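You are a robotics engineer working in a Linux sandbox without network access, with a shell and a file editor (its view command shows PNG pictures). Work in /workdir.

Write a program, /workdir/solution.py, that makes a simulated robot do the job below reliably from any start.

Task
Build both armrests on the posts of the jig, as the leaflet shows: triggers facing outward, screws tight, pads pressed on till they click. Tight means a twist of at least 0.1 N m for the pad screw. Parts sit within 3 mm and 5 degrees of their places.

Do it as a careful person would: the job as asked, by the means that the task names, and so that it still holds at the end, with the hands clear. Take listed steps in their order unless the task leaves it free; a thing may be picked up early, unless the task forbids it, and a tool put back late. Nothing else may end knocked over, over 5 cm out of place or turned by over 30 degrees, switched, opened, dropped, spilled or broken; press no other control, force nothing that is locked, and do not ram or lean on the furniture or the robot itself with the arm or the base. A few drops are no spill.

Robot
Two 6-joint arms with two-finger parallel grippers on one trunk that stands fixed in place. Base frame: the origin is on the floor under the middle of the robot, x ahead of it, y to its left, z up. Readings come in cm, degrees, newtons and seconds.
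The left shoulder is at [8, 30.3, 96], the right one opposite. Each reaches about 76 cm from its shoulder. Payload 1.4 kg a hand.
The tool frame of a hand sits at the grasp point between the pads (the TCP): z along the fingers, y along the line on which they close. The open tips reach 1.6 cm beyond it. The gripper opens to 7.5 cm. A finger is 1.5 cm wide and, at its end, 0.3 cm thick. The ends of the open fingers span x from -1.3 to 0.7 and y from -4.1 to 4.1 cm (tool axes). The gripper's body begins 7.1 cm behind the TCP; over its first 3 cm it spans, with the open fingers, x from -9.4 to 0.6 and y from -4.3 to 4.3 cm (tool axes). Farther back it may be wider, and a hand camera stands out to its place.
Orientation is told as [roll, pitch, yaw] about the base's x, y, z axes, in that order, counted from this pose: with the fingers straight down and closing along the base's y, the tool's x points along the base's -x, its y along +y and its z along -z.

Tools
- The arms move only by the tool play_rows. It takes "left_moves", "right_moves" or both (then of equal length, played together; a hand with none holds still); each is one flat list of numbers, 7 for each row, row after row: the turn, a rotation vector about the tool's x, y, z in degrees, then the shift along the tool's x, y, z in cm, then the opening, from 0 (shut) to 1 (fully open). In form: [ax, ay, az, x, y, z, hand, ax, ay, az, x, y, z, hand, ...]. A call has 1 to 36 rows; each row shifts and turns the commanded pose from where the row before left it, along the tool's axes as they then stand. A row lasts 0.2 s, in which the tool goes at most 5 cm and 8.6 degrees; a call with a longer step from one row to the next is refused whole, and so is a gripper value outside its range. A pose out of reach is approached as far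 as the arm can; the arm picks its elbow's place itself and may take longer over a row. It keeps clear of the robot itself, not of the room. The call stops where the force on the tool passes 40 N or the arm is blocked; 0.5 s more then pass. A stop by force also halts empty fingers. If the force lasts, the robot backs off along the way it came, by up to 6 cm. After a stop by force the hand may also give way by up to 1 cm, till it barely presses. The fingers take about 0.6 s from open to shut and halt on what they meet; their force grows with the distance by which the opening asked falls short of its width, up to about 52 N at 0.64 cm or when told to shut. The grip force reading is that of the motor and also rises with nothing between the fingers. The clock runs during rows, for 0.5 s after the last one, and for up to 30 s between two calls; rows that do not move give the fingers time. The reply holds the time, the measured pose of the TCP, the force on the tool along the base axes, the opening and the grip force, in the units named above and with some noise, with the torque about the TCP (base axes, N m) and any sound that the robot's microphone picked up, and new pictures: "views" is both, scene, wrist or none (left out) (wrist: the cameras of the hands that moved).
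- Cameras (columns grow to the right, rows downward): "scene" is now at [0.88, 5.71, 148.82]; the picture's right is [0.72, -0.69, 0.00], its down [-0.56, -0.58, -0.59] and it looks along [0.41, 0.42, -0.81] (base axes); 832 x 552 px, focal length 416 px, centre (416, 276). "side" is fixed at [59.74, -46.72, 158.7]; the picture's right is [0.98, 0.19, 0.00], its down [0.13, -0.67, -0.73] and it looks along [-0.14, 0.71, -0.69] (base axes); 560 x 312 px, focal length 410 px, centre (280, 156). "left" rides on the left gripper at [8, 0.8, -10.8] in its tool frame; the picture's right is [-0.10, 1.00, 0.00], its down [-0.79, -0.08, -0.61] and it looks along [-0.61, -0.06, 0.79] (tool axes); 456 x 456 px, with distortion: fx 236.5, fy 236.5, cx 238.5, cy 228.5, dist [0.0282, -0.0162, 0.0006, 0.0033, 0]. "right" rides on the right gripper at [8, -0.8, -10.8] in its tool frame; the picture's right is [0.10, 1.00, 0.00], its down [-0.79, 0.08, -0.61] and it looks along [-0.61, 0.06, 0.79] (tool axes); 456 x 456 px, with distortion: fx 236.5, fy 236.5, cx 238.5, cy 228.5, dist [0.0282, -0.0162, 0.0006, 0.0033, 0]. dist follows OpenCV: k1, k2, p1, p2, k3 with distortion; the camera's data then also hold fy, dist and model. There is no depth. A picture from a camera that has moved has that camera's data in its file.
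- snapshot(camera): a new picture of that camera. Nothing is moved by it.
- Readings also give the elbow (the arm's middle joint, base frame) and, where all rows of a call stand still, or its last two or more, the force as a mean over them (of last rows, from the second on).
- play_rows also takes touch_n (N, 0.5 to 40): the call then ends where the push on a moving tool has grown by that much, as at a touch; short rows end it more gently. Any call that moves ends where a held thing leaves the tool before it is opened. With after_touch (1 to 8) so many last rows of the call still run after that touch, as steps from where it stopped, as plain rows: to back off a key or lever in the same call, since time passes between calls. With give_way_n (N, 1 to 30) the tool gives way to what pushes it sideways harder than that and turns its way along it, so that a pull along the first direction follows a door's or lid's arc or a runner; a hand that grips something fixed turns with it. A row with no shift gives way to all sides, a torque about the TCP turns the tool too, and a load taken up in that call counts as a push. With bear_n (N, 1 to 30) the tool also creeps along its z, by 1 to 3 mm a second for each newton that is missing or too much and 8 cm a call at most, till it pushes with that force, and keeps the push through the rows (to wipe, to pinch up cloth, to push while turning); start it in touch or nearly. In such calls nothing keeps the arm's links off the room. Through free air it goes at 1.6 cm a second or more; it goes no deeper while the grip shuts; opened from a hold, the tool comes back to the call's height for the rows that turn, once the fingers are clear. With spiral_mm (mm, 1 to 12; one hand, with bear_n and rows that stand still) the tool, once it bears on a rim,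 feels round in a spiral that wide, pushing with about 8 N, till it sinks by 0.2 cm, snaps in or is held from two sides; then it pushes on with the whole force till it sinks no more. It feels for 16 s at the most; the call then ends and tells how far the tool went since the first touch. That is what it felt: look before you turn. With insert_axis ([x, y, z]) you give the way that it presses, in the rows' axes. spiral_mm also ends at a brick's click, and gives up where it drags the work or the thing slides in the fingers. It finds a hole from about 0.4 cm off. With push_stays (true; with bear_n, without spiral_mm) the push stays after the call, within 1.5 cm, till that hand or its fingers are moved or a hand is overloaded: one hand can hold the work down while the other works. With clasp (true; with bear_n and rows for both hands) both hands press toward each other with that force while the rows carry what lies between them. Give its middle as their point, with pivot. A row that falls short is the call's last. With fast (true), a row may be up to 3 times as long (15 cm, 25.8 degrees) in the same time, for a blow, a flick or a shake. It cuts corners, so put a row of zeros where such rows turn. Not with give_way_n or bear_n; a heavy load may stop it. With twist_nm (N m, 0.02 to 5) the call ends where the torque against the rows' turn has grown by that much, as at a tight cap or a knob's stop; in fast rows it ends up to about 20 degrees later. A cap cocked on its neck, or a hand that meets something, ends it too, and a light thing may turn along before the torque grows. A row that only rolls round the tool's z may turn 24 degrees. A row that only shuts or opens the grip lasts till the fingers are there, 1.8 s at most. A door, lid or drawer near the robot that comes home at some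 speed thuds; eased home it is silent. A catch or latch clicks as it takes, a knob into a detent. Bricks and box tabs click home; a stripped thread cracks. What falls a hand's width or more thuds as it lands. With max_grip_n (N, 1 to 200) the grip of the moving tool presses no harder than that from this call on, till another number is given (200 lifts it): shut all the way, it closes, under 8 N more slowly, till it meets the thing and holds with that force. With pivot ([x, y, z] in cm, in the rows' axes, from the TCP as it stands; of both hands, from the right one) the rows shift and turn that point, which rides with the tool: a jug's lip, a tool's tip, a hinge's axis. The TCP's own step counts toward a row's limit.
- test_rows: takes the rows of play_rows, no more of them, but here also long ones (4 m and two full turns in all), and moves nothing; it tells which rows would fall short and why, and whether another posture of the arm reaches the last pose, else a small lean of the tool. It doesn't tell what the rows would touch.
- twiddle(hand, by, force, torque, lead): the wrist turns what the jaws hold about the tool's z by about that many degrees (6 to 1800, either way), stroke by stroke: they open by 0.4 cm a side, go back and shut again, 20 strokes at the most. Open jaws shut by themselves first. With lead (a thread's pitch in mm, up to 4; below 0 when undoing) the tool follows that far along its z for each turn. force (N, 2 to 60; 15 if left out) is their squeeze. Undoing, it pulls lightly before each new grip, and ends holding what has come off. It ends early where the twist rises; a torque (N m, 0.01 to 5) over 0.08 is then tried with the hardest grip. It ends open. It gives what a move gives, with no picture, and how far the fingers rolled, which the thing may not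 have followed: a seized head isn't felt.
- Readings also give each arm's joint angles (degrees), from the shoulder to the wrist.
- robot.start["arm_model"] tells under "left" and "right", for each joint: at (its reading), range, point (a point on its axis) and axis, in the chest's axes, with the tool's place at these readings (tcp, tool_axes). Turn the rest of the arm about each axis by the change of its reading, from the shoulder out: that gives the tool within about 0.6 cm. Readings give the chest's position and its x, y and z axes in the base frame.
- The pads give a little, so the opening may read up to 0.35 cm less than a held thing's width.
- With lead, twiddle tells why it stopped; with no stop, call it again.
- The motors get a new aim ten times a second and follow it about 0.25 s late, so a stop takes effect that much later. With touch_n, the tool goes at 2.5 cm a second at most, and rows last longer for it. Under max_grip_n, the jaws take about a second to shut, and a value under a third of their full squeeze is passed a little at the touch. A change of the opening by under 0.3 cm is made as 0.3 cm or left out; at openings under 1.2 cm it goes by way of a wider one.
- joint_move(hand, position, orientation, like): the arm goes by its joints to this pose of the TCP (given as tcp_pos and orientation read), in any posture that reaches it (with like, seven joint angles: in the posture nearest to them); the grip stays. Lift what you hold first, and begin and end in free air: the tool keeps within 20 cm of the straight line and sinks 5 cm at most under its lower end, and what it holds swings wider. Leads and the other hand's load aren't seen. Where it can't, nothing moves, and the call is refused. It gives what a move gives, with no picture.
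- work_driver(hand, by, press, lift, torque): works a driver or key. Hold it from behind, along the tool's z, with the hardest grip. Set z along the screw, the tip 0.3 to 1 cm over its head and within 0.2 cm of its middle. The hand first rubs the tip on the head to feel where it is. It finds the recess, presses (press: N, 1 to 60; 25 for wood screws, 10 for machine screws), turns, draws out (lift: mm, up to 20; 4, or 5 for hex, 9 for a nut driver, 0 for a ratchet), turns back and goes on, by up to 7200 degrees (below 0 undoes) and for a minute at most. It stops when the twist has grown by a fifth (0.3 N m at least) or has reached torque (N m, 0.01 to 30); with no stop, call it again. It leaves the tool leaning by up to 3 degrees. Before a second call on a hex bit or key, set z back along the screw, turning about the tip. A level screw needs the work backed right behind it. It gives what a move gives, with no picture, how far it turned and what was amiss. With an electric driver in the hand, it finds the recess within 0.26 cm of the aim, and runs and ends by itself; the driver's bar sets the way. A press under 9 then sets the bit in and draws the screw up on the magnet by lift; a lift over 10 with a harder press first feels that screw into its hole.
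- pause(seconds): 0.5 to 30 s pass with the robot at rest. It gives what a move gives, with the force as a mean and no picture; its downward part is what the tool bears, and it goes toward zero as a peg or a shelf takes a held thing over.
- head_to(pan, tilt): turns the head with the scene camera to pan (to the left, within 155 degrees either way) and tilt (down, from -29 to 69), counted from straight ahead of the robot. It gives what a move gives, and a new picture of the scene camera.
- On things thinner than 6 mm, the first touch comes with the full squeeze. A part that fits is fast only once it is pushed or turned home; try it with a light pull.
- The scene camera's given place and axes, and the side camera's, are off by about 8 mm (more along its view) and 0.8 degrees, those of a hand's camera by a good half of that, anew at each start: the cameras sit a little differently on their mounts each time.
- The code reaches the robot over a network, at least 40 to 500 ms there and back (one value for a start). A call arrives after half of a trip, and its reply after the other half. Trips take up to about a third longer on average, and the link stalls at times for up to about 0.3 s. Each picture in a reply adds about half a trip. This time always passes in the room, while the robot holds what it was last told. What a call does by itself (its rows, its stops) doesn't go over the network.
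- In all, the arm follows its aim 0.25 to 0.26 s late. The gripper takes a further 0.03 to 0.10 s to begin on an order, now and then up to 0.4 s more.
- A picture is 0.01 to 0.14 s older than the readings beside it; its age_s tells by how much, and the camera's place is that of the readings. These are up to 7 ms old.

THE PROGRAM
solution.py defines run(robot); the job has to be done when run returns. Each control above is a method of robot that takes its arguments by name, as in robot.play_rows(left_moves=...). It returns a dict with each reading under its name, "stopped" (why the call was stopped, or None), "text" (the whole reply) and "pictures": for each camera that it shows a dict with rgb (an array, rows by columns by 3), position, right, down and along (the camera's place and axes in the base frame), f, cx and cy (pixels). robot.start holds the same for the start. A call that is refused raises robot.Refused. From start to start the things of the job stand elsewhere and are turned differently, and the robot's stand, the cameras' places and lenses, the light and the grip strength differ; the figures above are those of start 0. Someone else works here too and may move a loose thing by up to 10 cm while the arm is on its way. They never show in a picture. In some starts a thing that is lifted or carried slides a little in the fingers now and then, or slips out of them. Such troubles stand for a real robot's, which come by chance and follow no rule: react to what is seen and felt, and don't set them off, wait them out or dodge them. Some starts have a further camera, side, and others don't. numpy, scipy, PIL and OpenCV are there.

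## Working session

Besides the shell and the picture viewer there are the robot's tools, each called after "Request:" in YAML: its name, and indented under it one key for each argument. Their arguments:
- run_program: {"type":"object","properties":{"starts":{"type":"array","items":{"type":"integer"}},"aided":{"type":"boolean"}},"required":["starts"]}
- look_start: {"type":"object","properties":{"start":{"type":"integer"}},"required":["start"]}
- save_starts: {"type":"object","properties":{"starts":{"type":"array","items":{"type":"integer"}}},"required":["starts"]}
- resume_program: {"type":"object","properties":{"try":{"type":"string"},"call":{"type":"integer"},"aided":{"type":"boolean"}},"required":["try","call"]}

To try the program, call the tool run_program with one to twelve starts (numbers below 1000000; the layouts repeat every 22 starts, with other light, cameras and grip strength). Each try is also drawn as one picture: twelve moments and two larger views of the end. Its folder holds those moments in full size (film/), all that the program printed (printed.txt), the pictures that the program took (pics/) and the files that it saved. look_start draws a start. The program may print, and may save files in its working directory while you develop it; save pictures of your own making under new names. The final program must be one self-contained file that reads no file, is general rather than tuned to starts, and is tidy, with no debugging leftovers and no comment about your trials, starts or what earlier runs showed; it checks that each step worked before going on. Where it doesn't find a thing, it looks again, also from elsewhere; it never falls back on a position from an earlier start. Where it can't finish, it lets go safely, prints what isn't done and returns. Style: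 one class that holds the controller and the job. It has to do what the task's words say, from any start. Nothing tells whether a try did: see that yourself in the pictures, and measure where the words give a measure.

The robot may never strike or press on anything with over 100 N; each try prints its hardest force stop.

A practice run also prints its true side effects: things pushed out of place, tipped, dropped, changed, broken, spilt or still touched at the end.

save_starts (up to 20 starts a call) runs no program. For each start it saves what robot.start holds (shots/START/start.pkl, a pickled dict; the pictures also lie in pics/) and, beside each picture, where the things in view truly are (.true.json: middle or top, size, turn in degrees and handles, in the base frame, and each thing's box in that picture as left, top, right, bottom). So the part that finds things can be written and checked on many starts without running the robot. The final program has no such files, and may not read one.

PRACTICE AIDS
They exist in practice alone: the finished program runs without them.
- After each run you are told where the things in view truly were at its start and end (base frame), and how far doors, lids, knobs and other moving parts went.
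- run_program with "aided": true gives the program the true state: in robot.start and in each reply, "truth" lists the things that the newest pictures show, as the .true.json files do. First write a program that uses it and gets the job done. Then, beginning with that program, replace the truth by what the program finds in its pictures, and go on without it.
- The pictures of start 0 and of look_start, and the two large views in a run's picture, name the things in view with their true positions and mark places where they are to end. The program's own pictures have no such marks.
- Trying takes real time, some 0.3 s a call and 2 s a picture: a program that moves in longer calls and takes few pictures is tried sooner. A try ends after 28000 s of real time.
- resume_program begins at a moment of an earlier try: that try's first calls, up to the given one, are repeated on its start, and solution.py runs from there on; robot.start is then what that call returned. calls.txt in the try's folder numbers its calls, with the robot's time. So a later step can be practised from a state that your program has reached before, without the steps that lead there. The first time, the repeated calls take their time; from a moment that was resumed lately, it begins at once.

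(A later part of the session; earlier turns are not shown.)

View /workdir/v/b.png

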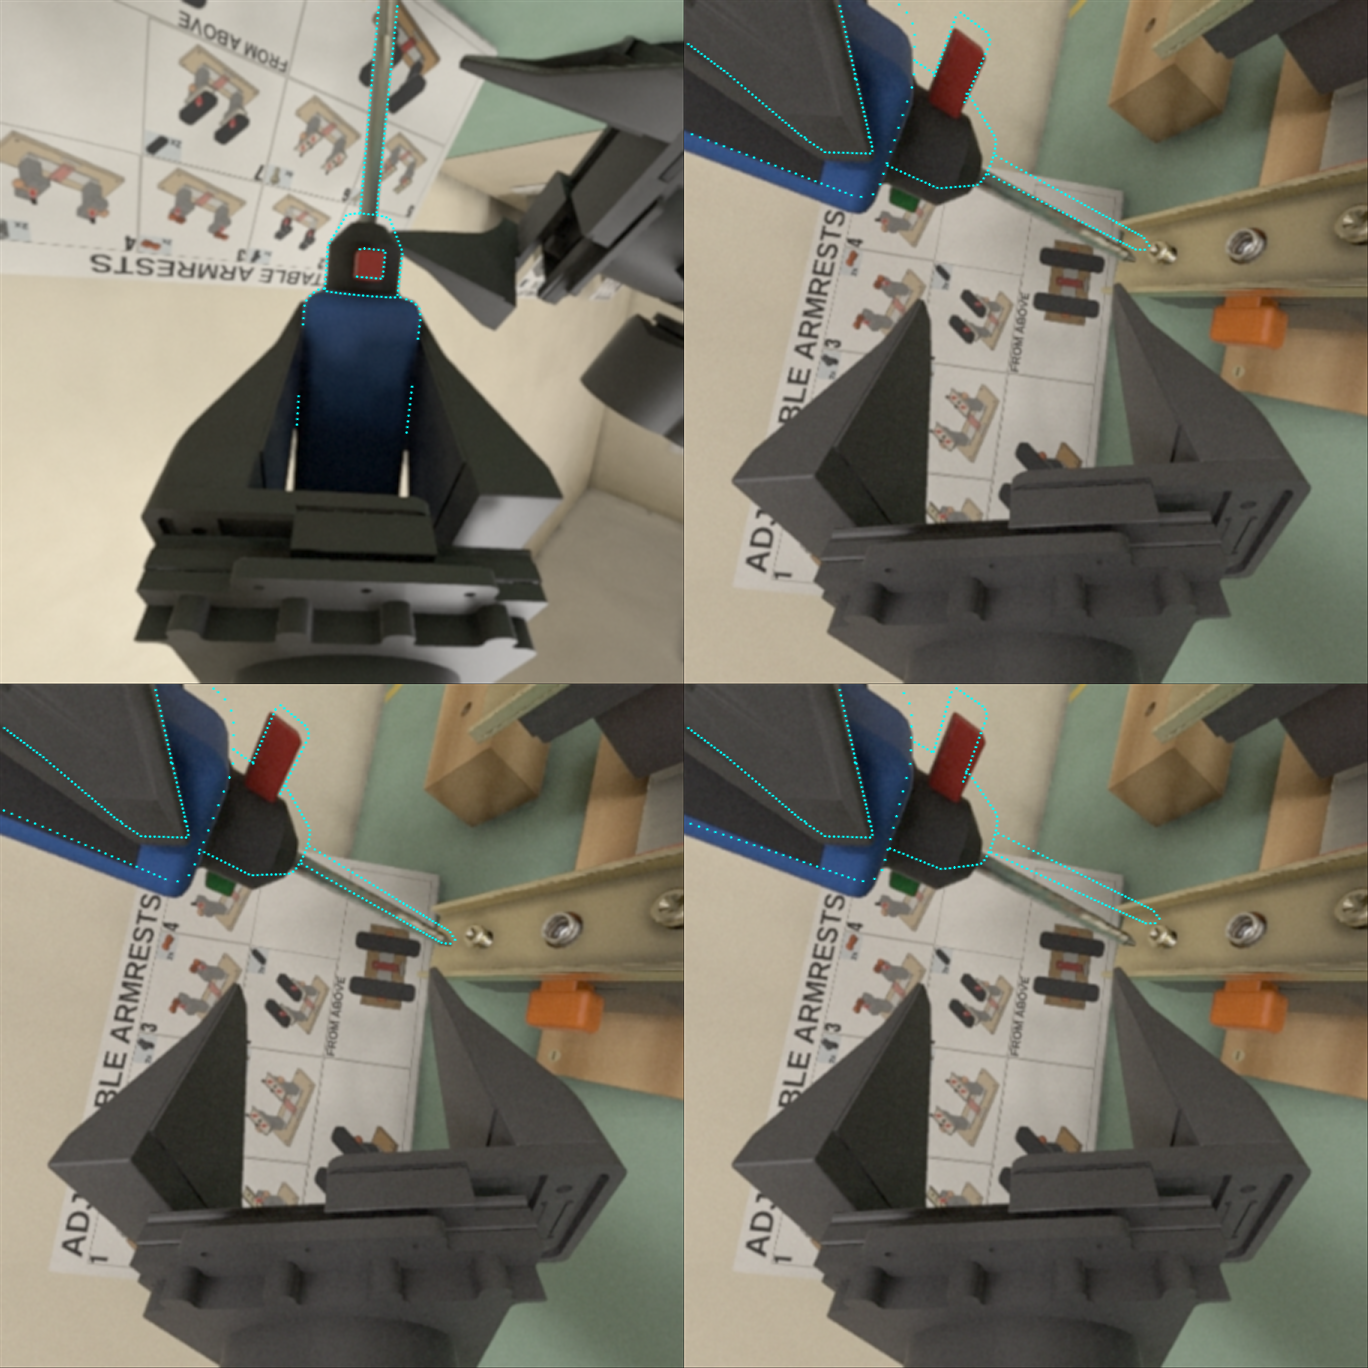

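```bash
cd /workdir && python3 - <<'E'
from ed import *
between('f_job.py',"        scene = [(view, item) for view in views for item in bodies]","        self.note('measured'","""        scene = [(view, item) for view in views for item in bodies] + [(views[1], finger) for finger in fingers]
        free = [item.parent for item in bodies + [held] if item.parent] + [view.hand for view in views]
        options = []
        for slide in (3, 8, 14):
            for item in free:
                item.step = np.zeros(6)
            fit(scene, others, (4, 3), slide - 1)
            results = fit([(view, held) for view in views] + scene, others, (5, 4, 3, 3, 2, 2), slide)
            weights = np.sqrt(results[:, 0]) * np.r_[2, 2, np.ones(len(scene))]
            options.append((weights @ results[:, 1] / weights.sum() - 0.002 * slide, results, [item.step for item in free]))
            if (results[:2, 1] > 0.68 * (results[:2, 0] > 8)).all():
                break
        _, results, steps = max(options, key=first)
        for item, step in zip(free, steps):
            item.step = step
""")
sub('f_job.py',"self.note('measured', results[:2],","self.note('measured', np.array([o[0] for o in options]), results[:2],")
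E
cat > t49.py <<'E'
from off2 import *
L=pickle.load(open('runs/038_start14/log.pkl','rb'));D=load('runs/038_start14/state_drawn.pkl');arm=D.arms['right']
D.out=sys.stdout
for i in (492,499,512):
    if i==492: restore(D,L,i,(i-1,i))
    else:
        b={h:a.base for h,a in D.arms.items()};restore(D,L,i,(i-1,i))
        for h,a in D.arms.items(): a.base=b[h]
    D.n=i;t=time.time();D.measure(arm,D.posts[0].parts['column']);print(fmt(time.time()-t),fmt(D.miss(arm,D.seats('bit',D.posts[0],-3.6)[0])))
V=D.views(arm,D.other(arm));held=body('driver',arm.grip,V[0].hand)
tile([overlay(V[0],[held],sc=1.5),overlay(V[1],[held]+[b for b in V[1].robot_parts if b.kind=='finger' and b.parent is V[0].hand],sc=1.5)],2)
print(fmt(to_step(inv(pinch(0,0,11.7,0,64))@inv(arm.grip))))
E
python3 t49.py|cut -c1-220; rm -f o[0-9]*.jpg; cp v/a.png v/b.png
```

```text
492 measured [0.77 0.69 0.72] [194 0.83 203 0.42] [0.10 0.02 -0.04 1.15 0.27 0.76] [0.18 0.02 -0.05 0.04 0.16 0.13] [-0.03 0.12 0.17 -0.21 0.21 -0.60] [-0.02 0.01 -0.00 -0.19 -0.34 -0.84]
2.65 [0.20 0.18 2.83]
499 measured [0.77 0.74 0.79] [200 0.74 212 0.75] [-0.26 0.03 0.46 0.28 -0.56 0.25] [0.12 0.06 -0.05 0.29 0.32 -0.41] [0.04 -0.02 0.04 -0.02 -0.03 0.05] [-0.02 0.02 -0.01 0.00 -0.01 -0.09]
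2.60 [0.36 -0.47 1.15]
512 measured [0.80] [204 0.70 212 0.75] [-0.01 -0.01 -0.02 -0.24 -0.51 -0.06] [0.06 0.09 -0.05 0.01 0.33 -0.19] [0.04 -0.02 -0.00 0.02 0.02 0.09] [-0.01 0.01 -0.01 -0.03 0.00 -0.24]
0.93 [0.65 -0.55 1.38]
[0.07 -0.04 -0.36 -0.98 2.60 -1.04]
```

View /workdir/v/b.png

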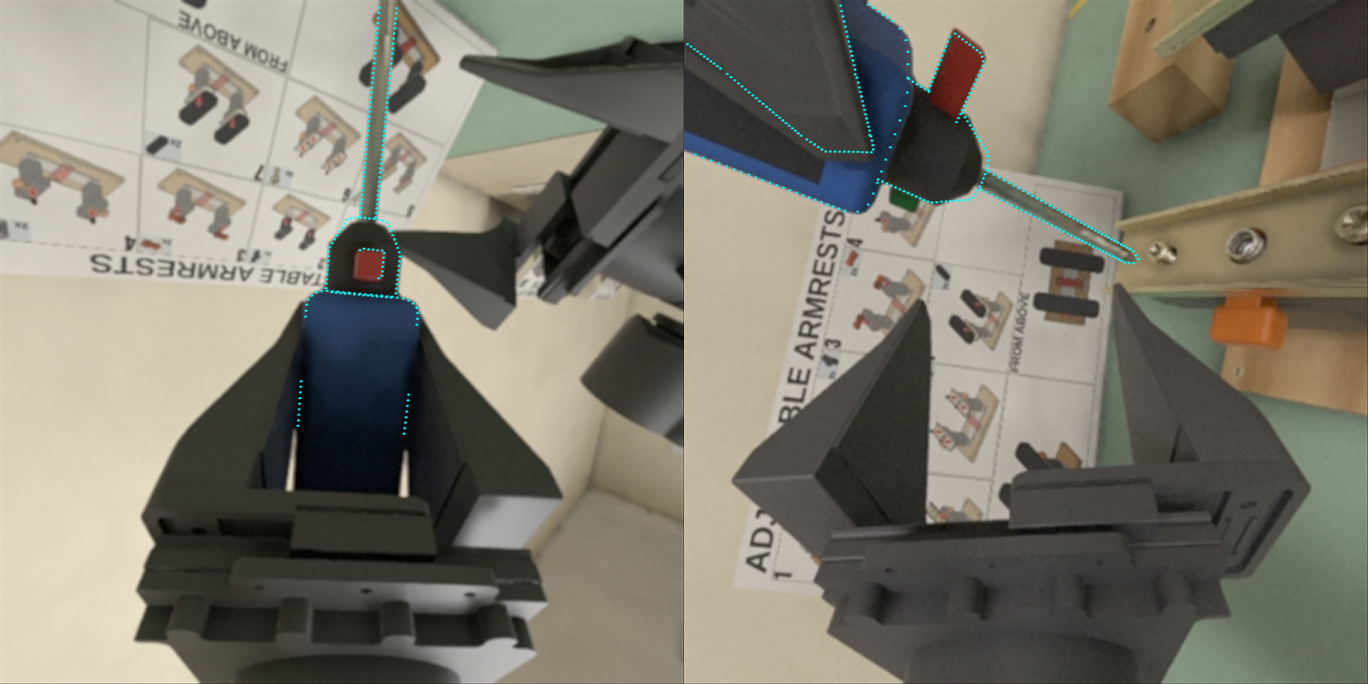

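```bash
cd /workdir && python3 - <<'E'
from ed import *
sub('b3_vision.py',"def fit(sightings, others,",'''def step_slopes(view, item, points, normals, free):
    """For points on a body's outline, how many pixels it moves along its normal with each step of the free bodies."""
    spots = apply(world(item), points)
    slope, columns = edge_slopes(view, spots, normals), [np.zeros((len(spots), 0))]
    for b in free:
        sign, frame = (b in lineage(item)) - (b in lineage(view.camera)), world(b)
        columns += [sign * slope @ frame[:3, :3], sign * np.radians(np.cross(spots - frame[:3, 3], slope)) @ frame[:3, :3]]
    return np.hstack(columns)


def search(sightings, others, free, spread=2.0, reach=16, count=120):
    """Let the outlines snap to edges from many first guesses at the free bodies' steps, and keep the best outcome."""
    sigma, slopes, profiles, shares = np.concatenate([b.sigma for b in free]), [], [], []
    for view, item in sightings:
        points, normals, uv, _ = outline_points(view, item, others)
        if len(uv):
            slopes.append(step_slopes(view, item, points, normals, free) * sigma)
            profiles.append(edge_strength(view, item, uv, normals, reach))
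            shares.append(np.full(len(uv), 1 / np.sqrt(1 + len(uv) / 50)))
    if not slopes:
        return
    slopes, strength, shares = np.vstack(slopes), np.vstack(profiles), np.concatenate(shares)
    peaks = (strength >= np.roll(strength, 1, 1)) * (strength >= np.roll(strength, -1, 1)) * np.clip((strength - 0.02) / 0.08, 0, 0.85 + strength)
    offsets, rows = np.arange(strength.shape[1]) / 2 - reach, np.arange(len(slopes))
    steps = np.random.default_rng(0).normal(size=(count, len(sigma))) * np.linspace(0, 1.5 * spread, count)[:, None]
    for width in (5, 4, 3, 2, 2, 1.5, 1.5):
        lures = peaks[:, None] * np.float32(np.exp(-1.4 * ((offsets - offsets[:, None]) / width) ** 2))
        at = np.rint(2 * (steps @ slopes.T + reach)).astype(int).clip(0, len(offsets) - 1)
        found, weights = offsets[lures.argmax(2)[rows, at]], lures.max(2)[rows, at] * shares
        scores = weights.sum(1) - 5 * np.log(1 + (steps ** 2).sum(1) / 5)
        weighted = slopes.T * weights[:, None]
        steps = np.linalg.solve(weighted @ slopes + np.eye(len(sigma)) / spread, weighted @ found[..., None])[..., 0]
    for b, step in zip(free, (steps[scores.argmax()] * sigma).reshape(-1, 6)):
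        b.step = b.step + step


def fit(sightings, others,''')
between('b3_vision.py',"                spots = apply(world(item), points)\n                miss =","                scale = 0.25","""                miss = (project(view, apply(world(item), points)) * normals).sum(1) - targets
                jacobian = step_slopes(view, item, points, normals, free)
""")
sub('b3_vision.py',"if b.sigma is not None and not any(b is f for f in free)]","if b.sigma is not None and b not in free]")
between('f_job.py',"        scene = [(view, item) for view in views for item in bodies]","        self.note('measured'","""        fit([(views[1], item) for item in bodies], others, (4, 3), 4)
        carried = [(view, held) for view in views] + [(views[1], finger) for finger in fingers]
        search(carried + [(views[0], item) for item in bodies], others, [hand, held.parent])
        results = fit(carried + [(view, item) for view in views for item in bodies], others, (3, 3, 2, 2))
""")
sub('f_job.py',"self.note('measured', np.array([o[0] for o in options]), results[:2],","self.note('measured', results[:4],")
E
python3 t49.py|cut -c1-220; rm -f o[0-9]*.jpg; cp v/a.png v/b.png
```

```text
492 measured [192 0.81 216 0.68 56 0.55 0.00 0.00] [-0.01 0.04 0.15 1.05 0.14 0.60] [0.18 0.41 0.20 0.08 -0.02 -0.17] [0.01 0.10 0.20 -0.29 0.07 -0.57] [-0.03 0.01 0.00 -0.18 -0.42 -0.82]
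0.87 [0.81 -0.00 2.72]
499 measured [193 0.79 211 0.73 85 0.54 0.00 0.00] [-0.01 -0.00 -0.01 -0.72 -0.37 -0.30] [0.01 -0.13 -0.14 -0.08 0.35 0.10] [0.01 0.01 0.01 0.09 0.12 0.05] [-0.01 0.02 -0.01 0.00 0.06 -0.09]
0.86 [0.48 -0.24 1.16]
512 measured [206 0.80 214 0.76 80 0.60 0.00 0.00] [-0.01 0.00 -0.02 -0.14 -0.65 -0.10] [0.06 0.15 -0.09 -0.20 0.46 0.07] [0.04 -0.01 -0.01 0.04 0.05 0.10] [-0.00 0.02 -0.01 -0.02 0.02 -0.22]
0.84 [0.83 -0.21 1.42]
[-0.08 -0.02 -0.07 0.04 2.69 -0.29]
```

View /workdir/v/b.png

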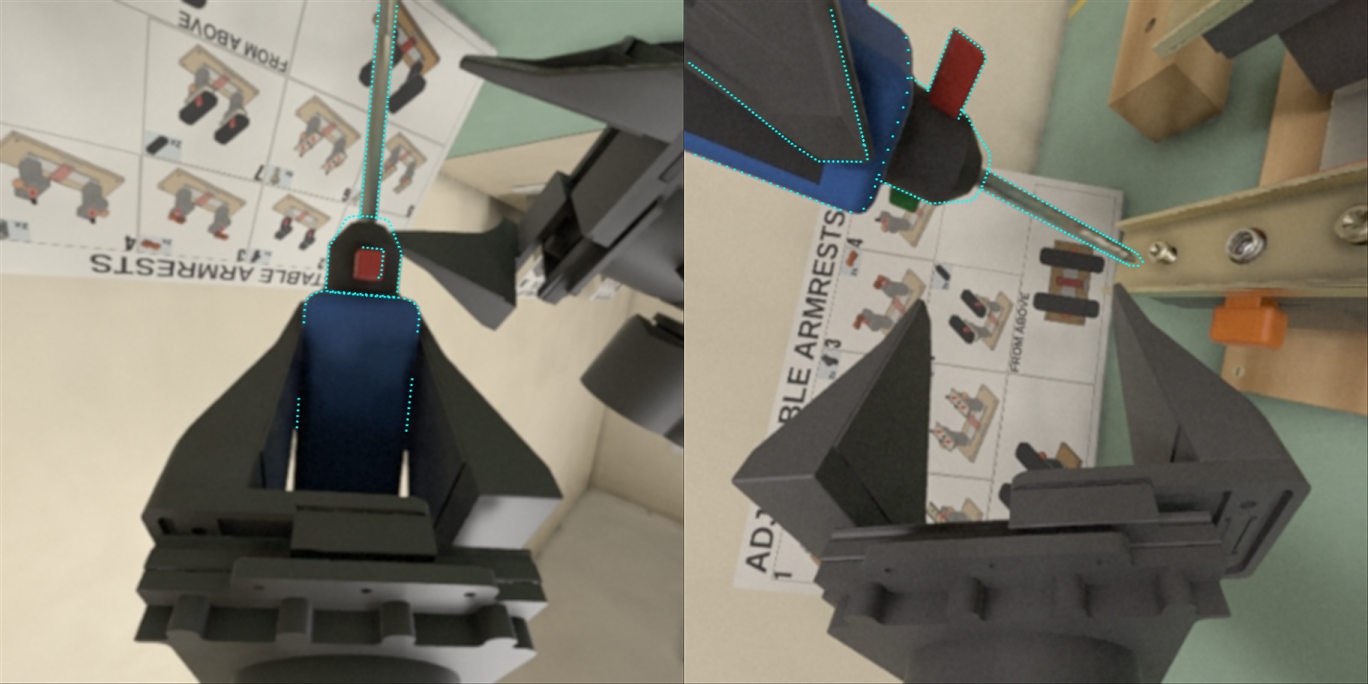

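```bash
cd /workdir && cat > x9.py <<'E'
from devb import *
def run(robot):
    D=Dev(robot,'/workdir/runs/038_start14/state_hover.pkl')
    try:
        arm=D.arms['right'];ob=D.other(arm);tip=arm.held.pose[:3,3]+[0,0,1.5]
        q,rays=D.viewpoints(ob,tip,13,28,count=12000);rays=unit(rays);nov=np.ones(len(q))*9;k=0
        D.note(len(q))
        for i in range(9):
            k=np.argmax(nov+.01*rays[:,2]);nov=np.minimum(nov,norm(rays-rays[k]))
            try: v=D.go_and_look(ob,q[k])
            except Trouble as e: D.note(e);continue
            D.note('view',rays[k],norm(world(v.camera)[:3,3]-tip),arm.read,[(t['name'][-8:],t['centre'],t['tilt']) for t in D.reply['truth'] if 'electric' in t['name'] or t['name']=='pad screw' and t['centre'][2]>80 and t['centre'][0]>55])
        D.call('head_to',pan=8.,tilt=50.)
    except Exception: D.note(traceback.format_exc()[-500:])
    finally: D.save()
E
sed -i 's/from x[0-9]* import/from x9 import/' solution.py; ls t*.py | tr '\n' ' '; grep -l "least_squares" t*.py | tr '\n' ' '
```

```text
t1.py t10.py t11.py t12.py t13.py t14.py t15.py t16.py t17.py t18.py t19.py t2.py t20.py t21.py t22.py t23.py t24.py t25.py t26.py t27.py t28.py t29.py t3.py t30.py t31.py t32.py t33.py t34.py t35.py t36.py t37.py t38.py t39.py t4.py t40.py t41.py t42.py t43.py t44.py t45.py t46.py t47.py t48.py t49.py t5.py t6.py t7.py t8.py t9.py tab.py trk0.py t10.py t15.py 
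```

Request:
resume_program:
  try: "038_start14"
  call: 512
  aided: true

```text
start 14: the program ran to its end; ended at 1139 s after 0 calls; force stops 0; side effects: ar drivers power is still touched; picture: runs/039_start14/film.png
truly, at the start (base frame, cm): arm column middle [54.2, 31.7, 78.2], turned -125.0 degrees; height trigger middle [42.3, 20.0, 74.8], turned -30.0 degrees; trigger spring middle [31.6, 13.2, 74.9], turned 105.0 degrees; pad plate middle [57.7, 21.4, 74.5], turned -102.0 degrees; arm column middle [57.4, -16.2, 78.2], turned 69.0 degrees; height trigger middle [43.8, -16.8, 74.8], turned 89.0 degrees; trigger spring middle [41.7, -26.1, 74.9], turned -49.0 degrees; pad plate middle [54.7, -25.4, 74.5], turned -86.0 degrees; pad screw middle [66.5, 13.4, 74.4], turned -91.0 degrees; pad screw middle [43.6, 14.0, 74.4], turned 78.0 degrees; arm pad middle [55.8, 49.9, 75.4], turned -115.0 degrees; pad screw middle [38.6, -12.0, 74.4], turned -152.0 degrees; arm pad middle [40.0, -36.8, 75.4], turned 82.0 degrees; short gas lift middle [36.6, 76.5, 84.1], turned -90.0 degrees; edge strip middle [54.1, -44.0, 74.4], turned -90.0 degrees; back slat middle [55.6, -49.0, 75.4], turned 0.0 degrees
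truly, at the end (base frame, cm): arm column middle [55.6, -5.0, 81.7], turned -91.0 degrees; height trigger middle [55.6, -6.4, 85.1], turned -90.0 degrees; pad plate middle [55.6, 8.9, 86.4], turned -91.0 degrees; arm column middle [55.6, 9.0, 81.7], turned 90.0 degrees; height trigger middle [55.5, 10.3, 85.1], turned 91.0 degrees; trigger spring middle [55.5, 9.0, 85.8], turned 31.0 degrees; pad plate middle [55.7, -5.1, 86.4], turned -90.0 degrees; pad screw middle [59.2, 9.0, 86.3], turned -170.0 degrees; arm pad middle [55.8, 49.9, 75.4], turned -115.0 degrees; pad screw middle [52.0, 9.0, 86.3], turned -146.0 degrees; arm pad middle [40.0, -36.8, 75.4], turned 82.0 degrees; way bar (green end pushed in: it drives in; red: o middle [59.3, 9.0, 97.9], slid to 0.5 (shut -0.5, open 0.5); electric cross screwdriver middle [59.5, 9.2, 103.0], turned -48.0 degrees; electric cross screwdriver shaft middle [59.8, 9.4, 92.6], turned to 0.7 degrees (shut 0.0, open 360.0); leaflet middle [83.1, 18.0, 87.3], turned -82.0 degrees; cross screwdriver middle [70.0, -22.3, 84.1], turned -90.0 degrees
truly, parts that move: way bar (green end pushed in: it drives in; red: o slides from -5 (shut) to 5 (open) mm: 5 at the start, 5 to 5 on the way, 5 at the end; electric cross screwdriver shaft turns from 0 (shut) to 360 (open) degrees: 0.7 at the start, 0.7 to 0.7 on the way, 0.7 at the end
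```

```bash
cd /workdir && ./nt.sh 039 'settle|measured' 230
```

```text
512 0
512 ,2]);nov=np.minimum(nov,norm(rays-rays[k]))
    return _wrapfunc(a, 'argmax', axis=axis, out=out, **kwds)
    return bound(*args, **kwds)
ValueError: attempt to get argmax of an empty sequence

512 END t=1139 real=0 cpu=1
```

```bash
cd /workdir && sed -i 's/count=12000)/count=12000,clear=False)/' x9.py; cat t15.py | head -40 | cut -c1-200; grep -l "def refine\|def tune" *.py
```

```text
from sw import *
from scipy.optimize import least_squares
OUT=pickle.load(open('jigviews.pkl','rb'))
FM=pickle.load(open('cal2.pkl','rb'));BASE=np.array([0,0,-.25,0,-.65,0]);sig=np.array([.06,.06,.06,.14,.14,.14])
def solve(n,mounts=None):
    O=OUT[n];V=[v for v in O['views'] if v['share']>.72]
    A={h:[v for v in V if v['hand']==h] for h in SIDES}
    pre={h:(np.array([v['read'] for v in A[h]]),np.array([v['slack'] for v in A[h]])/.2,np.array([v['seen'] for v in A[h]])) for h in SIDES}
    def arms(x):
        return {h:Record(side=SIDES[h],offset=p[:6],base=shift(6,30*SIDES[h],96)@from_step(BASE+p[6:12]),mount=FM[n]['fmount'][h]@from_step(p[12:18]),back=.14+p[18]) for h,p in zip(SIDES,x[3:].reshape
    def errs(x):
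        J=O['J']@flat(*x[:3],0)
        return np.vstack([to_step(inv(J)@forward(a,pre[h][0]+a.offset+pre[h][1]*a.back)@a.mount@pre[h][2]) for h,a in arms(x).items()])
    W=np.array([np.linalg.cholesky(np.linalg.inv(v['cov']+np.diag(sig**2))).T for h in SIDES for v in A[h]])
    pr=np.r_[2,2,1,np.tile([1.5,.5,.7,2.7,1.7,2]+[.2,.2,.3,.3,.4,.05]+[.06,.04,.04,.1,.18,.1]+[.07],2)]
    r=least_squares(lambda x:np.r_[(W@errs(x)[...,None]).ravel(),x/pr],np.zeros(41),loss='soft_l1',f_scale=2,max_nfev=30)
    return r,errs(r.x),arms(r.x),O['J']@flat(*r.x[:3],0),np.linalg.inv(r.jac.T@r.jac)
if __name__=='__main__':
    C={};XS=[];E=[]
    for n in OUT:
        r,e,arms,J,cov=solve(n);C[n]=dict(arms=arms,J=J,mcov={h:cov[15+19*k:21+19*k,15+19*k:21+19*k] for k,h in enumerate(SIDES)});XS+=list(r.x[3:].reshape(2,-1));E.append(e)
        print(n,round(r.cost),J[:2,3],yaw_of(J).round(2),end='; ')
    print();print(np.mean(XS,0));print(np.std(XS,0));print(np.sqrt(np.diag(cov))[3:22]);print(np.vstack(E).std(0))
    pickle.dump(C,open('cal.pkl','wb'))
```

Request:
resume_program:
  try: "038_start14"
  call: 512
  aided: true

```text
start 14: the program ran to its end; ended at 1146 s after 1 calls; force stops 0; side effects: ar drivers power is still touched; picture: runs/040_start14/film.png
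truly, at the start (base frame, cm): arm column middle [54.2, 31.7, 78.2], turned -125.0 degrees; height trigger middle [42.3, 20.0, 74.8], turned -30.0 degrees; trigger spring middle [31.6, 13.2, 74.9], turned 105.0 degrees; pad plate middle [57.7, 21.4, 74.5], turned -102.0 degrees; arm column middle [57.4, -16.2, 78.2], turned 69.0 degrees; height trigger middle [43.8, -16.8, 74.8], turned 89.0 degrees; trigger spring middle [41.7, -26.1, 74.9], turned -49.0 degrees; pad plate middle [54.7, -25.4, 74.5], turned -86.0 degrees; pad screw middle [66.5, 13.4, 74.4], turned -91.0 degrees; pad screw middle [43.6, 14.0, 74.4], turned 78.0 degrees; arm pad middle [55.8, 49.9, 75.4], turned -115.0 degrees; pad screw middle [38.6, -12.0, 74.4], turned -152.0 degrees; arm pad middle [40.0, -36.8, 75.4], turned 82.0 degrees; short gas lift middle [36.6, 76.5, 84.1], turned -90.0 degrees; edge strip middle [54.1, -44.0, 74.4], turned -90.0 degrees; back slat middle [55.6, -49.0, 75.4], turned 0.0 degrees
truly, at the end (base frame, cm): arm column middle [55.6, -5.0, 81.7], turned -91.0 degrees; height trigger middle [55.6, -6.4, 85.1], turned -90.0 degrees; pad plate middle [55.6, 8.9, 86.4], turned -91.0 degrees; arm column middle [55.6, 9.0, 81.7], turned 90.0 degrees; height trigger middle [55.5, 10.3, 85.1], turned 91.0 degrees; trigger spring middle [55.5, 9.0, 85.8], turned 31.0 degrees; pad plate middle [55.7, -5.1, 86.4], turned -90.0 degrees; pad screw middle [66.5, 13.4, 74.4], turned -91.0 degrees; pad screw middle [59.2, 9.0, 86.3], turned -170.0 degrees; arm pad middle [55.8, 49.9, 75.4], turned -115.0 degrees; pad screw middle [52.0, 9.0, 86.3], turned -146.0 degrees; arm pad middle [40.0, -36.8, 75.4], turned 82.0 degrees; way bar (green end pushed in: it drives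 in; red: o middle [59.3, 9.0, 97.9], slid to 0.5 (shut -0.5, open 0.5); electric cross screwdriver middle [59.5, 9.2, 102.9], turned -48.0 degrees; electric cross screwdriver shaft middle [59.8, 9.4, 92.5], turned to 0.7 degrees (shut 0.0, open 360.0); leaflet middle [83.1, 18.0, 87.3], turned -82.0 degrees
truly, parts that move: way bar (green end pushed in: it drives in; red: o slides from -5 (shut) to 5 (open) mm: 5 at the start, 5 to 5 on the way, 5 at the end; electric cross screwdriver shaft turns from 0 (shut) to 360 (open) degrees: 0.7 at the start, 0.7 to 0.7 on the way, 0.7 at the end
```

```bash
cd /workdir && ./nt.sh 040 'settle|measured' 100
```

```text
512 94
513 Traceback (most recent call last):
  File "/workdir/x9.py", line 12, in run
    D.note('view',rays[k],norm(world(v.camera)[:3,3]-tip),arm.read,[(t['name'][-8:],t['centre'],t['t
                                                                                                ~^^^
KeyError: 'tilt'

513 END t=1146 real=12 cpu=1
```

```bash
cd /workdir && sed -i "s/t\['tilt'\])/t.get('tilt'))/" x9.py; sed -i "s/(t\['centre'\],t\['yaw'\],t\['tilt'\],/(t['centre'],t.get('yaw'),t.get('tilt'),/" devb.py
```

```text
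(no output)
```

Request:
resume_program:
  try: "038_start14"
  call: 512
  aided: true

```text
start 14: the program ran to its end; ended at 1198 s after 10 calls; force stops 0; side effects: ar drivers power is still touched; picture: runs/041_start14/film.png
truly, at the start (base frame, cm): arm column middle [54.2, 31.7, 78.2], turned -125.0 degrees; height trigger middle [42.3, 20.0, 74.8], turned -30.0 degrees; trigger spring middle [31.6, 13.2, 74.9], turned 105.0 degrees; pad plate middle [57.7, 21.4, 74.5], turned -102.0 degrees; arm column middle [57.4, -16.2, 78.2], turned 69.0 degrees; height trigger middle [43.8, -16.8, 74.8], turned 89.0 degrees; trigger spring middle [41.7, -26.1, 74.9], turned -49.0 degrees; pad plate middle [54.7, -25.4, 74.5], turned -86.0 degrees; pad screw middle [66.5, 13.4, 74.4], turned -91.0 degrees; pad screw middle [43.6, 14.0, 74.4], turned 78.0 degrees; arm pad middle [55.8, 49.9, 75.4], turned -115.0 degrees; pad screw middle [38.6, -12.0, 74.4], turned -152.0 degrees; arm pad middle [40.0, -36.8, 75.4], turned 82.0 degrees; short gas lift middle [36.6, 76.5, 84.1], turned -90.0 degrees; edge strip middle [54.1, -44.0, 74.4], turned -90.0 degrees; back slat middle [55.6, -49.0, 75.4], turned 0.0 degrees
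truly, at the end (base frame, cm): arm column middle [55.6, -5.0, 81.7], turned -91.0 degrees; height trigger middle [55.6, -6.4, 85.1], turned -90.0 degrees; trigger spring middle [55.5, -5.1, 85.8], turned 14.0 degrees; pad plate middle [55.6, 8.9, 86.4], turned -91.0 degrees; arm column middle [55.6, 9.0, 81.7], turned 90.0 degrees; height trigger middle [55.5, 10.3, 85.1], turned 91.0 degrees; trigger spring middle [55.5, 9.0, 85.8], turned 31.0 degrees; pad plate middle [55.7, -5.1, 86.4], turned -90.0 degrees; pad screw middle [66.5, 13.4, 74.4], turned -91.0 degrees; pad screw middle [59.2, 9.0, 86.3], turned -170.0 degrees; arm pad middle [55.8, 49.9, 75.4], turned -115.0 degrees; pad screw middle [52.7, -4.9, 86.5], turned -85.0 degrees; pad screw middle [52.0, 9.0, 86.3], turned -146.0 degrees; arm pad middle [40.0, -36.8, 75.4], turned 82.0 degrees; way bar (green end pushed in: it drives in; red: o middle [59.3, 8.9, 97.9], slid to 0.5 (shut -0.5, open 0.5); electric cross screwdriver middle [59.6, 9.2, 103.0], turned -48.0 degrees
truly, parts that move: way bar (green end pushed in: it drives in; red: o slides from -5 (shut) to 5 (open) mm: 5 at the start, 5 to 5 on the way, 5 at the end; electric cross screwdriver shaft turns from 0 (shut) to 360 (open) degrees: 0.7 at the start, 0.7 to 0.7 on the way, 0.7 at the end
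```

```bash
cd /workdir && ./nt.sh 041 'settle|measured' 230 | sed "s/'//g;s/ewdriver/d/;s/er shaft/s/;s/ad screw/w/"
```

```text
512 94
513 view [-0.52 0.28 0.80] 24.78 [35 43 60 11 85 -1.83] [(w, [59.2, 9.0, 86.3], 0), (d, [59.5, 9.2, 102.9], 2), (s, [59.8, 9.4, 92.5], None)]
514 view [-0.25 0.96 -0.09] 28.28 [35 43 60 11 85 -1.83] [(d, [59.5, 9.2, 102.9], 2), (s, [59.8, 9.4, 92.5], None)]
515 view [-0.92 -0.39 0.01] 21.22 [35 43 60 11 85 -1.83] [(w, [59.2, 9.0, 86.3], 0), (d, [59.5, 9.2, 102.9], 2), (s, [59.8, 9.4, 92.5], None)]
516 view [-0.91 0.41 -0.02] 25.59 [35 43 60 11 85 -1.81] [(w, [59.2, 9.0, 86.3], 0), (d, [59.5, 9.2, 102.9], 2), (s, [59.8, 9.4, 92.5], None)]
517 view [-0.30 0.81 0.51] 21.58 [35 43 60 11 85 -1.81] [(w, [59.2, 9.0, 86.3], 0), (d, [59.5, 9.2, 102.9], 2), (s, [59.8, 9.4, 92.5], None)]
518 view [-0.83 -0.12 0.55] 25.48 [35 43 60 11 85 -1.81] [(w, [59.2, 9.0, 86.3], 0), (d, [59.5, 9.2, 102.9], 2), (s, [59.8, 9.4, 92.5], None)]
519 view [-0.63 0.76 0.17] 20.83 [35 43 60 11 85 -1.81] [(w, [59.2, 9.0, 86.3], 0), (d, [59.5, 9.2, 102.9], 2), (s, [59.8, 9.4, 92.5], None)]
520 view [-0.79 0.41 0.46] 27.50 [35 43 60 11 85 -1.81] [(w, [59.2, 9.0, 86.3], 0), (d, [59.5, 9.2, 102.9], 2)]
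521 view [-0.98 0.10 0.18] 27.83 [35 43 60 11 85 -1.81] [(w, [59.2, 9.0, 86.3], 0), (d, [59.5, 9.2, 103.0], 2)]
522 END t=1198 real=92 cpu=2
```

```bash
cd /workdir && grep -ln "def .*shape\|def .*model\|def .*params\|def ba\b" *.py | tr '\n' ' '; ls *.py | grep -v '^t[0-9]' | tr '\n' ' '; cat > t50.py <<'E'
from off2 import *
L=pickle.load(open('runs/041_start14/log.pkl','rb'));D=load('runs/038_start14/state_hover.pkl');arm=D.arms['right'];ob=D.other(arm)
L0=pickle.load(open('runs/038_start14/log.pkl','rb'));restore(D,L0,512,(511,512));V=D.views(arm,ob);hand=V[0].hand
for i in range(513,522): restore(D,L,i,(i,));V+=D.views(ob)
hand.sigma=np.array([.4,.4,.4,.5,.5,.5])
held=loosened('driver',arm.grip,GRIP_DOUBT,shift(.1,0,1.1),hand)
fixed=[t for t in D.things if not t.loose and t.kind in('jig','column','trigger','plate')]
bodies=[t if t is D.jig else loosened(t.kind,t.pose,SEAT_DOUBT,t.pose@shift(*PARTS[t.kind].middle)) for t in fixed]
fingers=finger_bodies(hand,arm.width)
for v in V[1:]: v.robot_parts=[p for p in v.robot_parts if p.kind not in('finger','finger base') or p.parent is v.hand]+fingers
others=bodies+[held]
for v in V[1:]: fit([(v,b) for b in bodies],others,(5,4,3),6)
car=[(v,held) for v in V]+[(v,f) for v in V[1:] for f in fingers[:2]]
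search(car,others,[hand,held.parent])
S=car+[(v,b) for v in V for b in bodies]
r=fit(S,others,(3,3,2,2));col=world(bodies[fixed.index(D.posts[0].parts['column'])])
if __name__=='__main__':
    print(fmt(r[:len(V)]),fmt(hand.step),fmt(held.parent.step),fmt(to_step(inv(col@shift(0,-3.6,8.79))@world(held))))
    for v in V[1:]: print(fmt(v.hand.step),end=' ')
    tile([overlay(v,bodies+[held]+fingers[:2],others=others,box=around(v,apply(world(held),[0,0,6]),120),sc=1.9) for v in V[1:]][:8],4)
E
python3 t50.py; cp v/a.png v/b.png
```

```text
shape.py ba1.py ba2.py cfg.py dev.py devb.py dv.py e1.py e2.py e3.py e4.py e5.py ed.py err1.py err2.py fg1.py fg2.py hy.py kin.py lay.py lp.py off.py off2.py ov.py shape.py sheet.py solution.py sw.py tab.py trk0.py vis0.py x1.py x2.py x3.py x4.py x5.py x6.py x7.py x8.py x9.py [192 0.67 212 0.58 124 0.77 79 0.89 138 0.76 115 0.83 166 0.74 147 0.75 181 0.77 137 0.85 93 0.94] [0.01 -0.01 0.09 -0.17 -0.26 -0.42] [-0.23 0.02 0.26 -0.92 -1.36 -0.32] [0.55 -0.73 1.31 -0.98 -1.40 -48]
[0.04 -0.01 0.06 -0.12 -0.26 -0.01] [-0.21 0.15 -0.08 0.18 -0.26 -0.21] [-0.40 0.17 0.05 -0.22 -0.12 -0.52] [-0.21 -0.16 -0.02 0.06 0.15 0.22] [-0.30 0.17 -0.10 -0.26 0.10 -0.14] [-0.15 0.16 -0.04 0.16 0.10 -0.29] [0.09 0.11 -0.21 0.18 0.29 0.29] [-0.17 0.06 0.03 0.04 -0.34 -0.38] [-0.26 0.35 -0.02 0.01 -0.29 0.24] [-0.13 0.14 -0.11 0.11 -0.19 -0.04] 
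```

View /workdir/v/b.png

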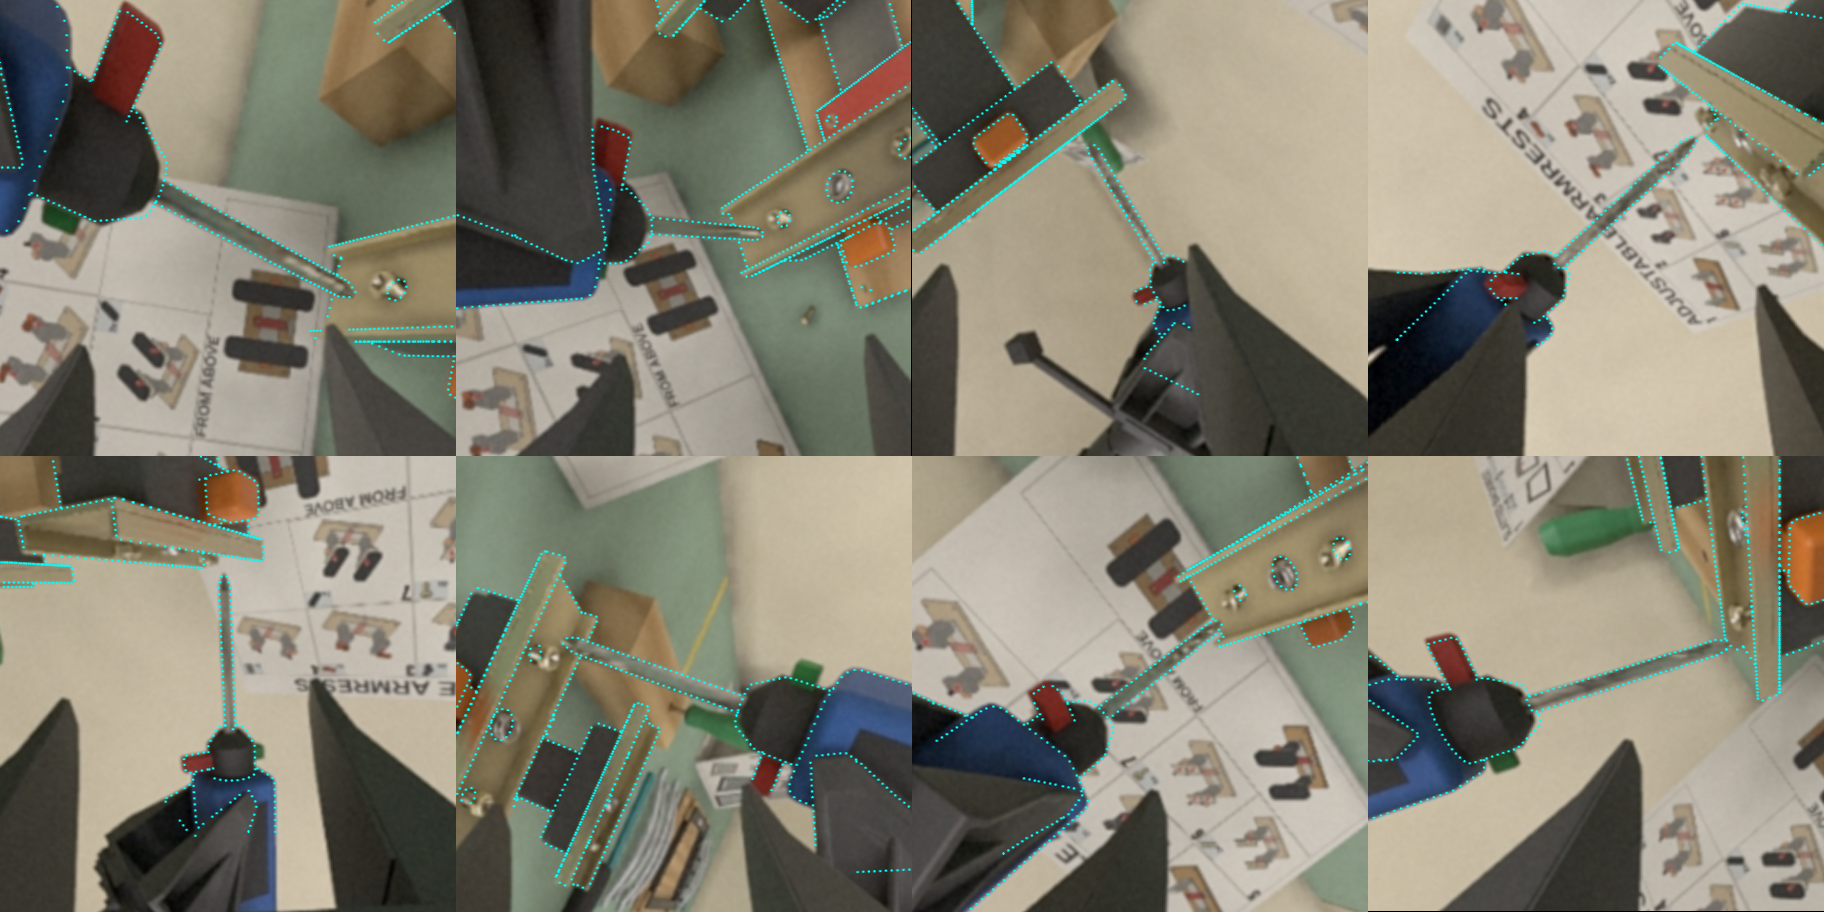

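```bash
cd /workdir && cat shape.py | cut -c1-220
```

```text
from sw import *
CAL=pickle.load(open('/workdir/cal.pkl','rb'))
def true_jig(n,J):
    if n in (0,18): return flat(48.5,37.2,45)
    return flat(55.7 if J[0,3]<58 else 60.7,-3+5*round((pickle.load(open('/workdir/jigviews.pkl','rb'))[n]['J'][1,3]+2.8)/5),0)
def calibrated(n):
    R=Replay(RUNS[n]);C=CAL[n];J=true_jig(n,C['J']);R.jig=body('jig',J)
    for h,a in R.arms.items():
        c=C['arms'][h];a.offset,a.mount,a.base=c.offset,c.mount,J@inv(C['J'])@c.base
        if 'fmount' in C: a.mount=C['fmount'][h]
    return R
def shape_fit(kind,make,p,sp,groups,iters=4,reach=2,verbose=True):
    """groups: list of (sightings, others)"""
    p0=np.array(p,float);p=p0.copy();sp=np.broadcast_to(sp,p.shape)
    for it in range(iters):
        MODELS[kind]=make(p);P=[[x.points for x in make(p+1e-3*e)] for e in np.vstack([np.zeros(len(p)),np.eye(len(p))])]
        off=np.cumsum([0]+[len(x) for x in P[0]]);P=np.array([np.vstack(x) for x in P])
        N=np.diag(np.r_[sp,.3]**-2.);g=np.r_[(p-p0)/sp**2,0];shares=[];rs=[]
        for S,others in groups:
            sh=fit(S,others,(reach+1,reach));shares+=list(sh[:,1])
            free=[]
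            for v,i in S: free+=[b for b in lineage(v.camera)+lineage(i) if b.sigma is not None and not any(b is f for f in free)]
            A=[];B=[];r=[];w=[]
            for v,i in S:
                pts,nr,uv,src=outline_points(v,i,others)
                if not len(uv): continue
                f,ww=find_edges(v,uv,nr,reach,0,i.kind in SHINY);val=lambda pts:(project(v,apply(world(i),pts))*nr).sum(1);base=val(pts)
                cols=[]
                for b in free:
                    for k in range(6):
                        b.step[k]+=1e-3;cols.append((val(pts)-base)/1e-3);b.step[k]-=1e-3
                A.append(np.array(cols).T)
                if i.kind==kind:
                    o=off[src[:,0].astype(int)];a,b_=o+src[:,1].astype(int),o+src[:,2].astype(int);s=src[:,3:]
                    B.append(np.array([(val(x[a]*(1-s)+x[b_]*s)-base)/1e-3 for x in P[1:]]+[np.zeros(len(f))]).T)
                else: B.append(np.zeros((len(f),len(p)+1)))
                r.append(-f);w.append(ww/(1+(f/.6)**2)/.36)
            if not A: continue
            A,B,r,w=np.vstack(A),np.vstack(B),np.concatenate(r),np.concatenate(w);pr=np.concatenate([np.broadcast_to(b.sigma,6) for b in free])**-2.;st=np.concatenate([b.step for b in free])
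            Haa=np.linalg.inv(A.T@(A*w[:,None])+np.diag(pr));Hab=A.T@(B*w[:,None]);ga=A.T@(w*r)+pr*st
            N+=B.T@(B*w[:,None])-Hab.T@Haa@Hab;g+=B.T@(w*r)-Hab.T@Haa@ga;rs.append(np.sqrt((w*r*r).sum()/(w.sum()+1e-9)))
        p=p-np.linalg.solve(N,g)[:-1]
        if verbose and it in(0,iters-1): print(kind,it,'share',np.mean(shares).round(3),'rms',np.mean(rs).round(3),p,flush=True)
    if verbose: print('   sd',np.round(np.sqrt(np.diag(np.linalg.inv(N)))[:-1],3))
    MODELS[kind]=make(p);return p
```

```bash
cd /workdir && python3 - <<'E'
s=open('shape.py').read()
s='from dv import *\n'+s[s.index('def shape_fit'):].replace("find_edges(v,uv,nr,reach,0,i.kind in SHINY)","find_edges(v,i,uv,nr,reach,0)")
open('shape2.py','w').write(s)
E
cat > t51.py <<'E'
from t50 import *
from shape2 import shape_fit
def make(p):
    a,b,c,bev,r0,z1,r1,rs,zt,rt,bx,bw,b0,b1,tip,zn,gx=p
    return [piece(prism(-a,a,-b,b,11.4,22,c,bev)),piece(rod(0,0,zn,z1,r0,r1),disc(0,0,11.4,r1)),piece(rod(0,0,zt,8.6,rs),disc(0,0,tip,rt)),piece(prism(bx,gx,-bw,bw,b0,b1))]
p=[2.03,2.05,.7,.5,.82,9.72,1.41,.31,.7,.08,-2.92,.37,9.93,10.77,0,8.6,1.9]
sp=[.1,.1,.1,.05,.1,.2,.1,.05,.3,.05,.2,.05,.1,.1,.2,.1,.2]
p=shape_fit('driver',make,p,sp,[(S,others)],iters=6)
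r=fit(S,others,(3,2,2));col=world(bodies[fixed.index(D.posts[0].parts['column'])])
print(fmt(r[:len(V)]),fmt(hand.step),fmt(held.parent.step),fmt(to_step(inv(col@shift(0,-3.6,8.79))@world(held))))
tile([overlay(v,[held],others=others,box=around(v,apply(world(held),[0,0,z]),h),sc=230/h) for z,h in((10,75),(.5,20)) for v in (V[0],V[1],V[4],V[6])],4)
E
python3 t51.py; cp v/a.png v/b.png
```

```text
driver 0 share 0.638 rms 0.357 [ 2.08  2.04  0.66  0.5   0.73  9.66  1.43  0.31  0.78  0.08 -2.91  0.36  9.96 10.81  0.03  8.59  2.02]
driver 5 share 0.659 rms 0.332 [ 2.1   2.09  0.59  0.56  0.68  9.58  1.45  0.32  0.89  0.07 -2.91  0.36  9.99 10.85  0.06  8.77  2.08]
   sd [0.01 0.01 0.03 0.02 0.02 0.01 0.   0.   0.06 0.04 0.01 0.01 0.01 0.01 0.13 0.01 0.01]
[184 0.85 219 0.96 128 0.95 83 0.95 138 0.88 117 0.95 176 0.97 152 0.95 187 0.88 143 0.98 96 0.96] [0.03 -0.04 0.11 -0.28 -0.40 -0.27] [-0.18 0.02 0.25 -1.20 -1.42 -0.53] [0.56 -0.73 1.26 -0.99 -1.67 -48]
```

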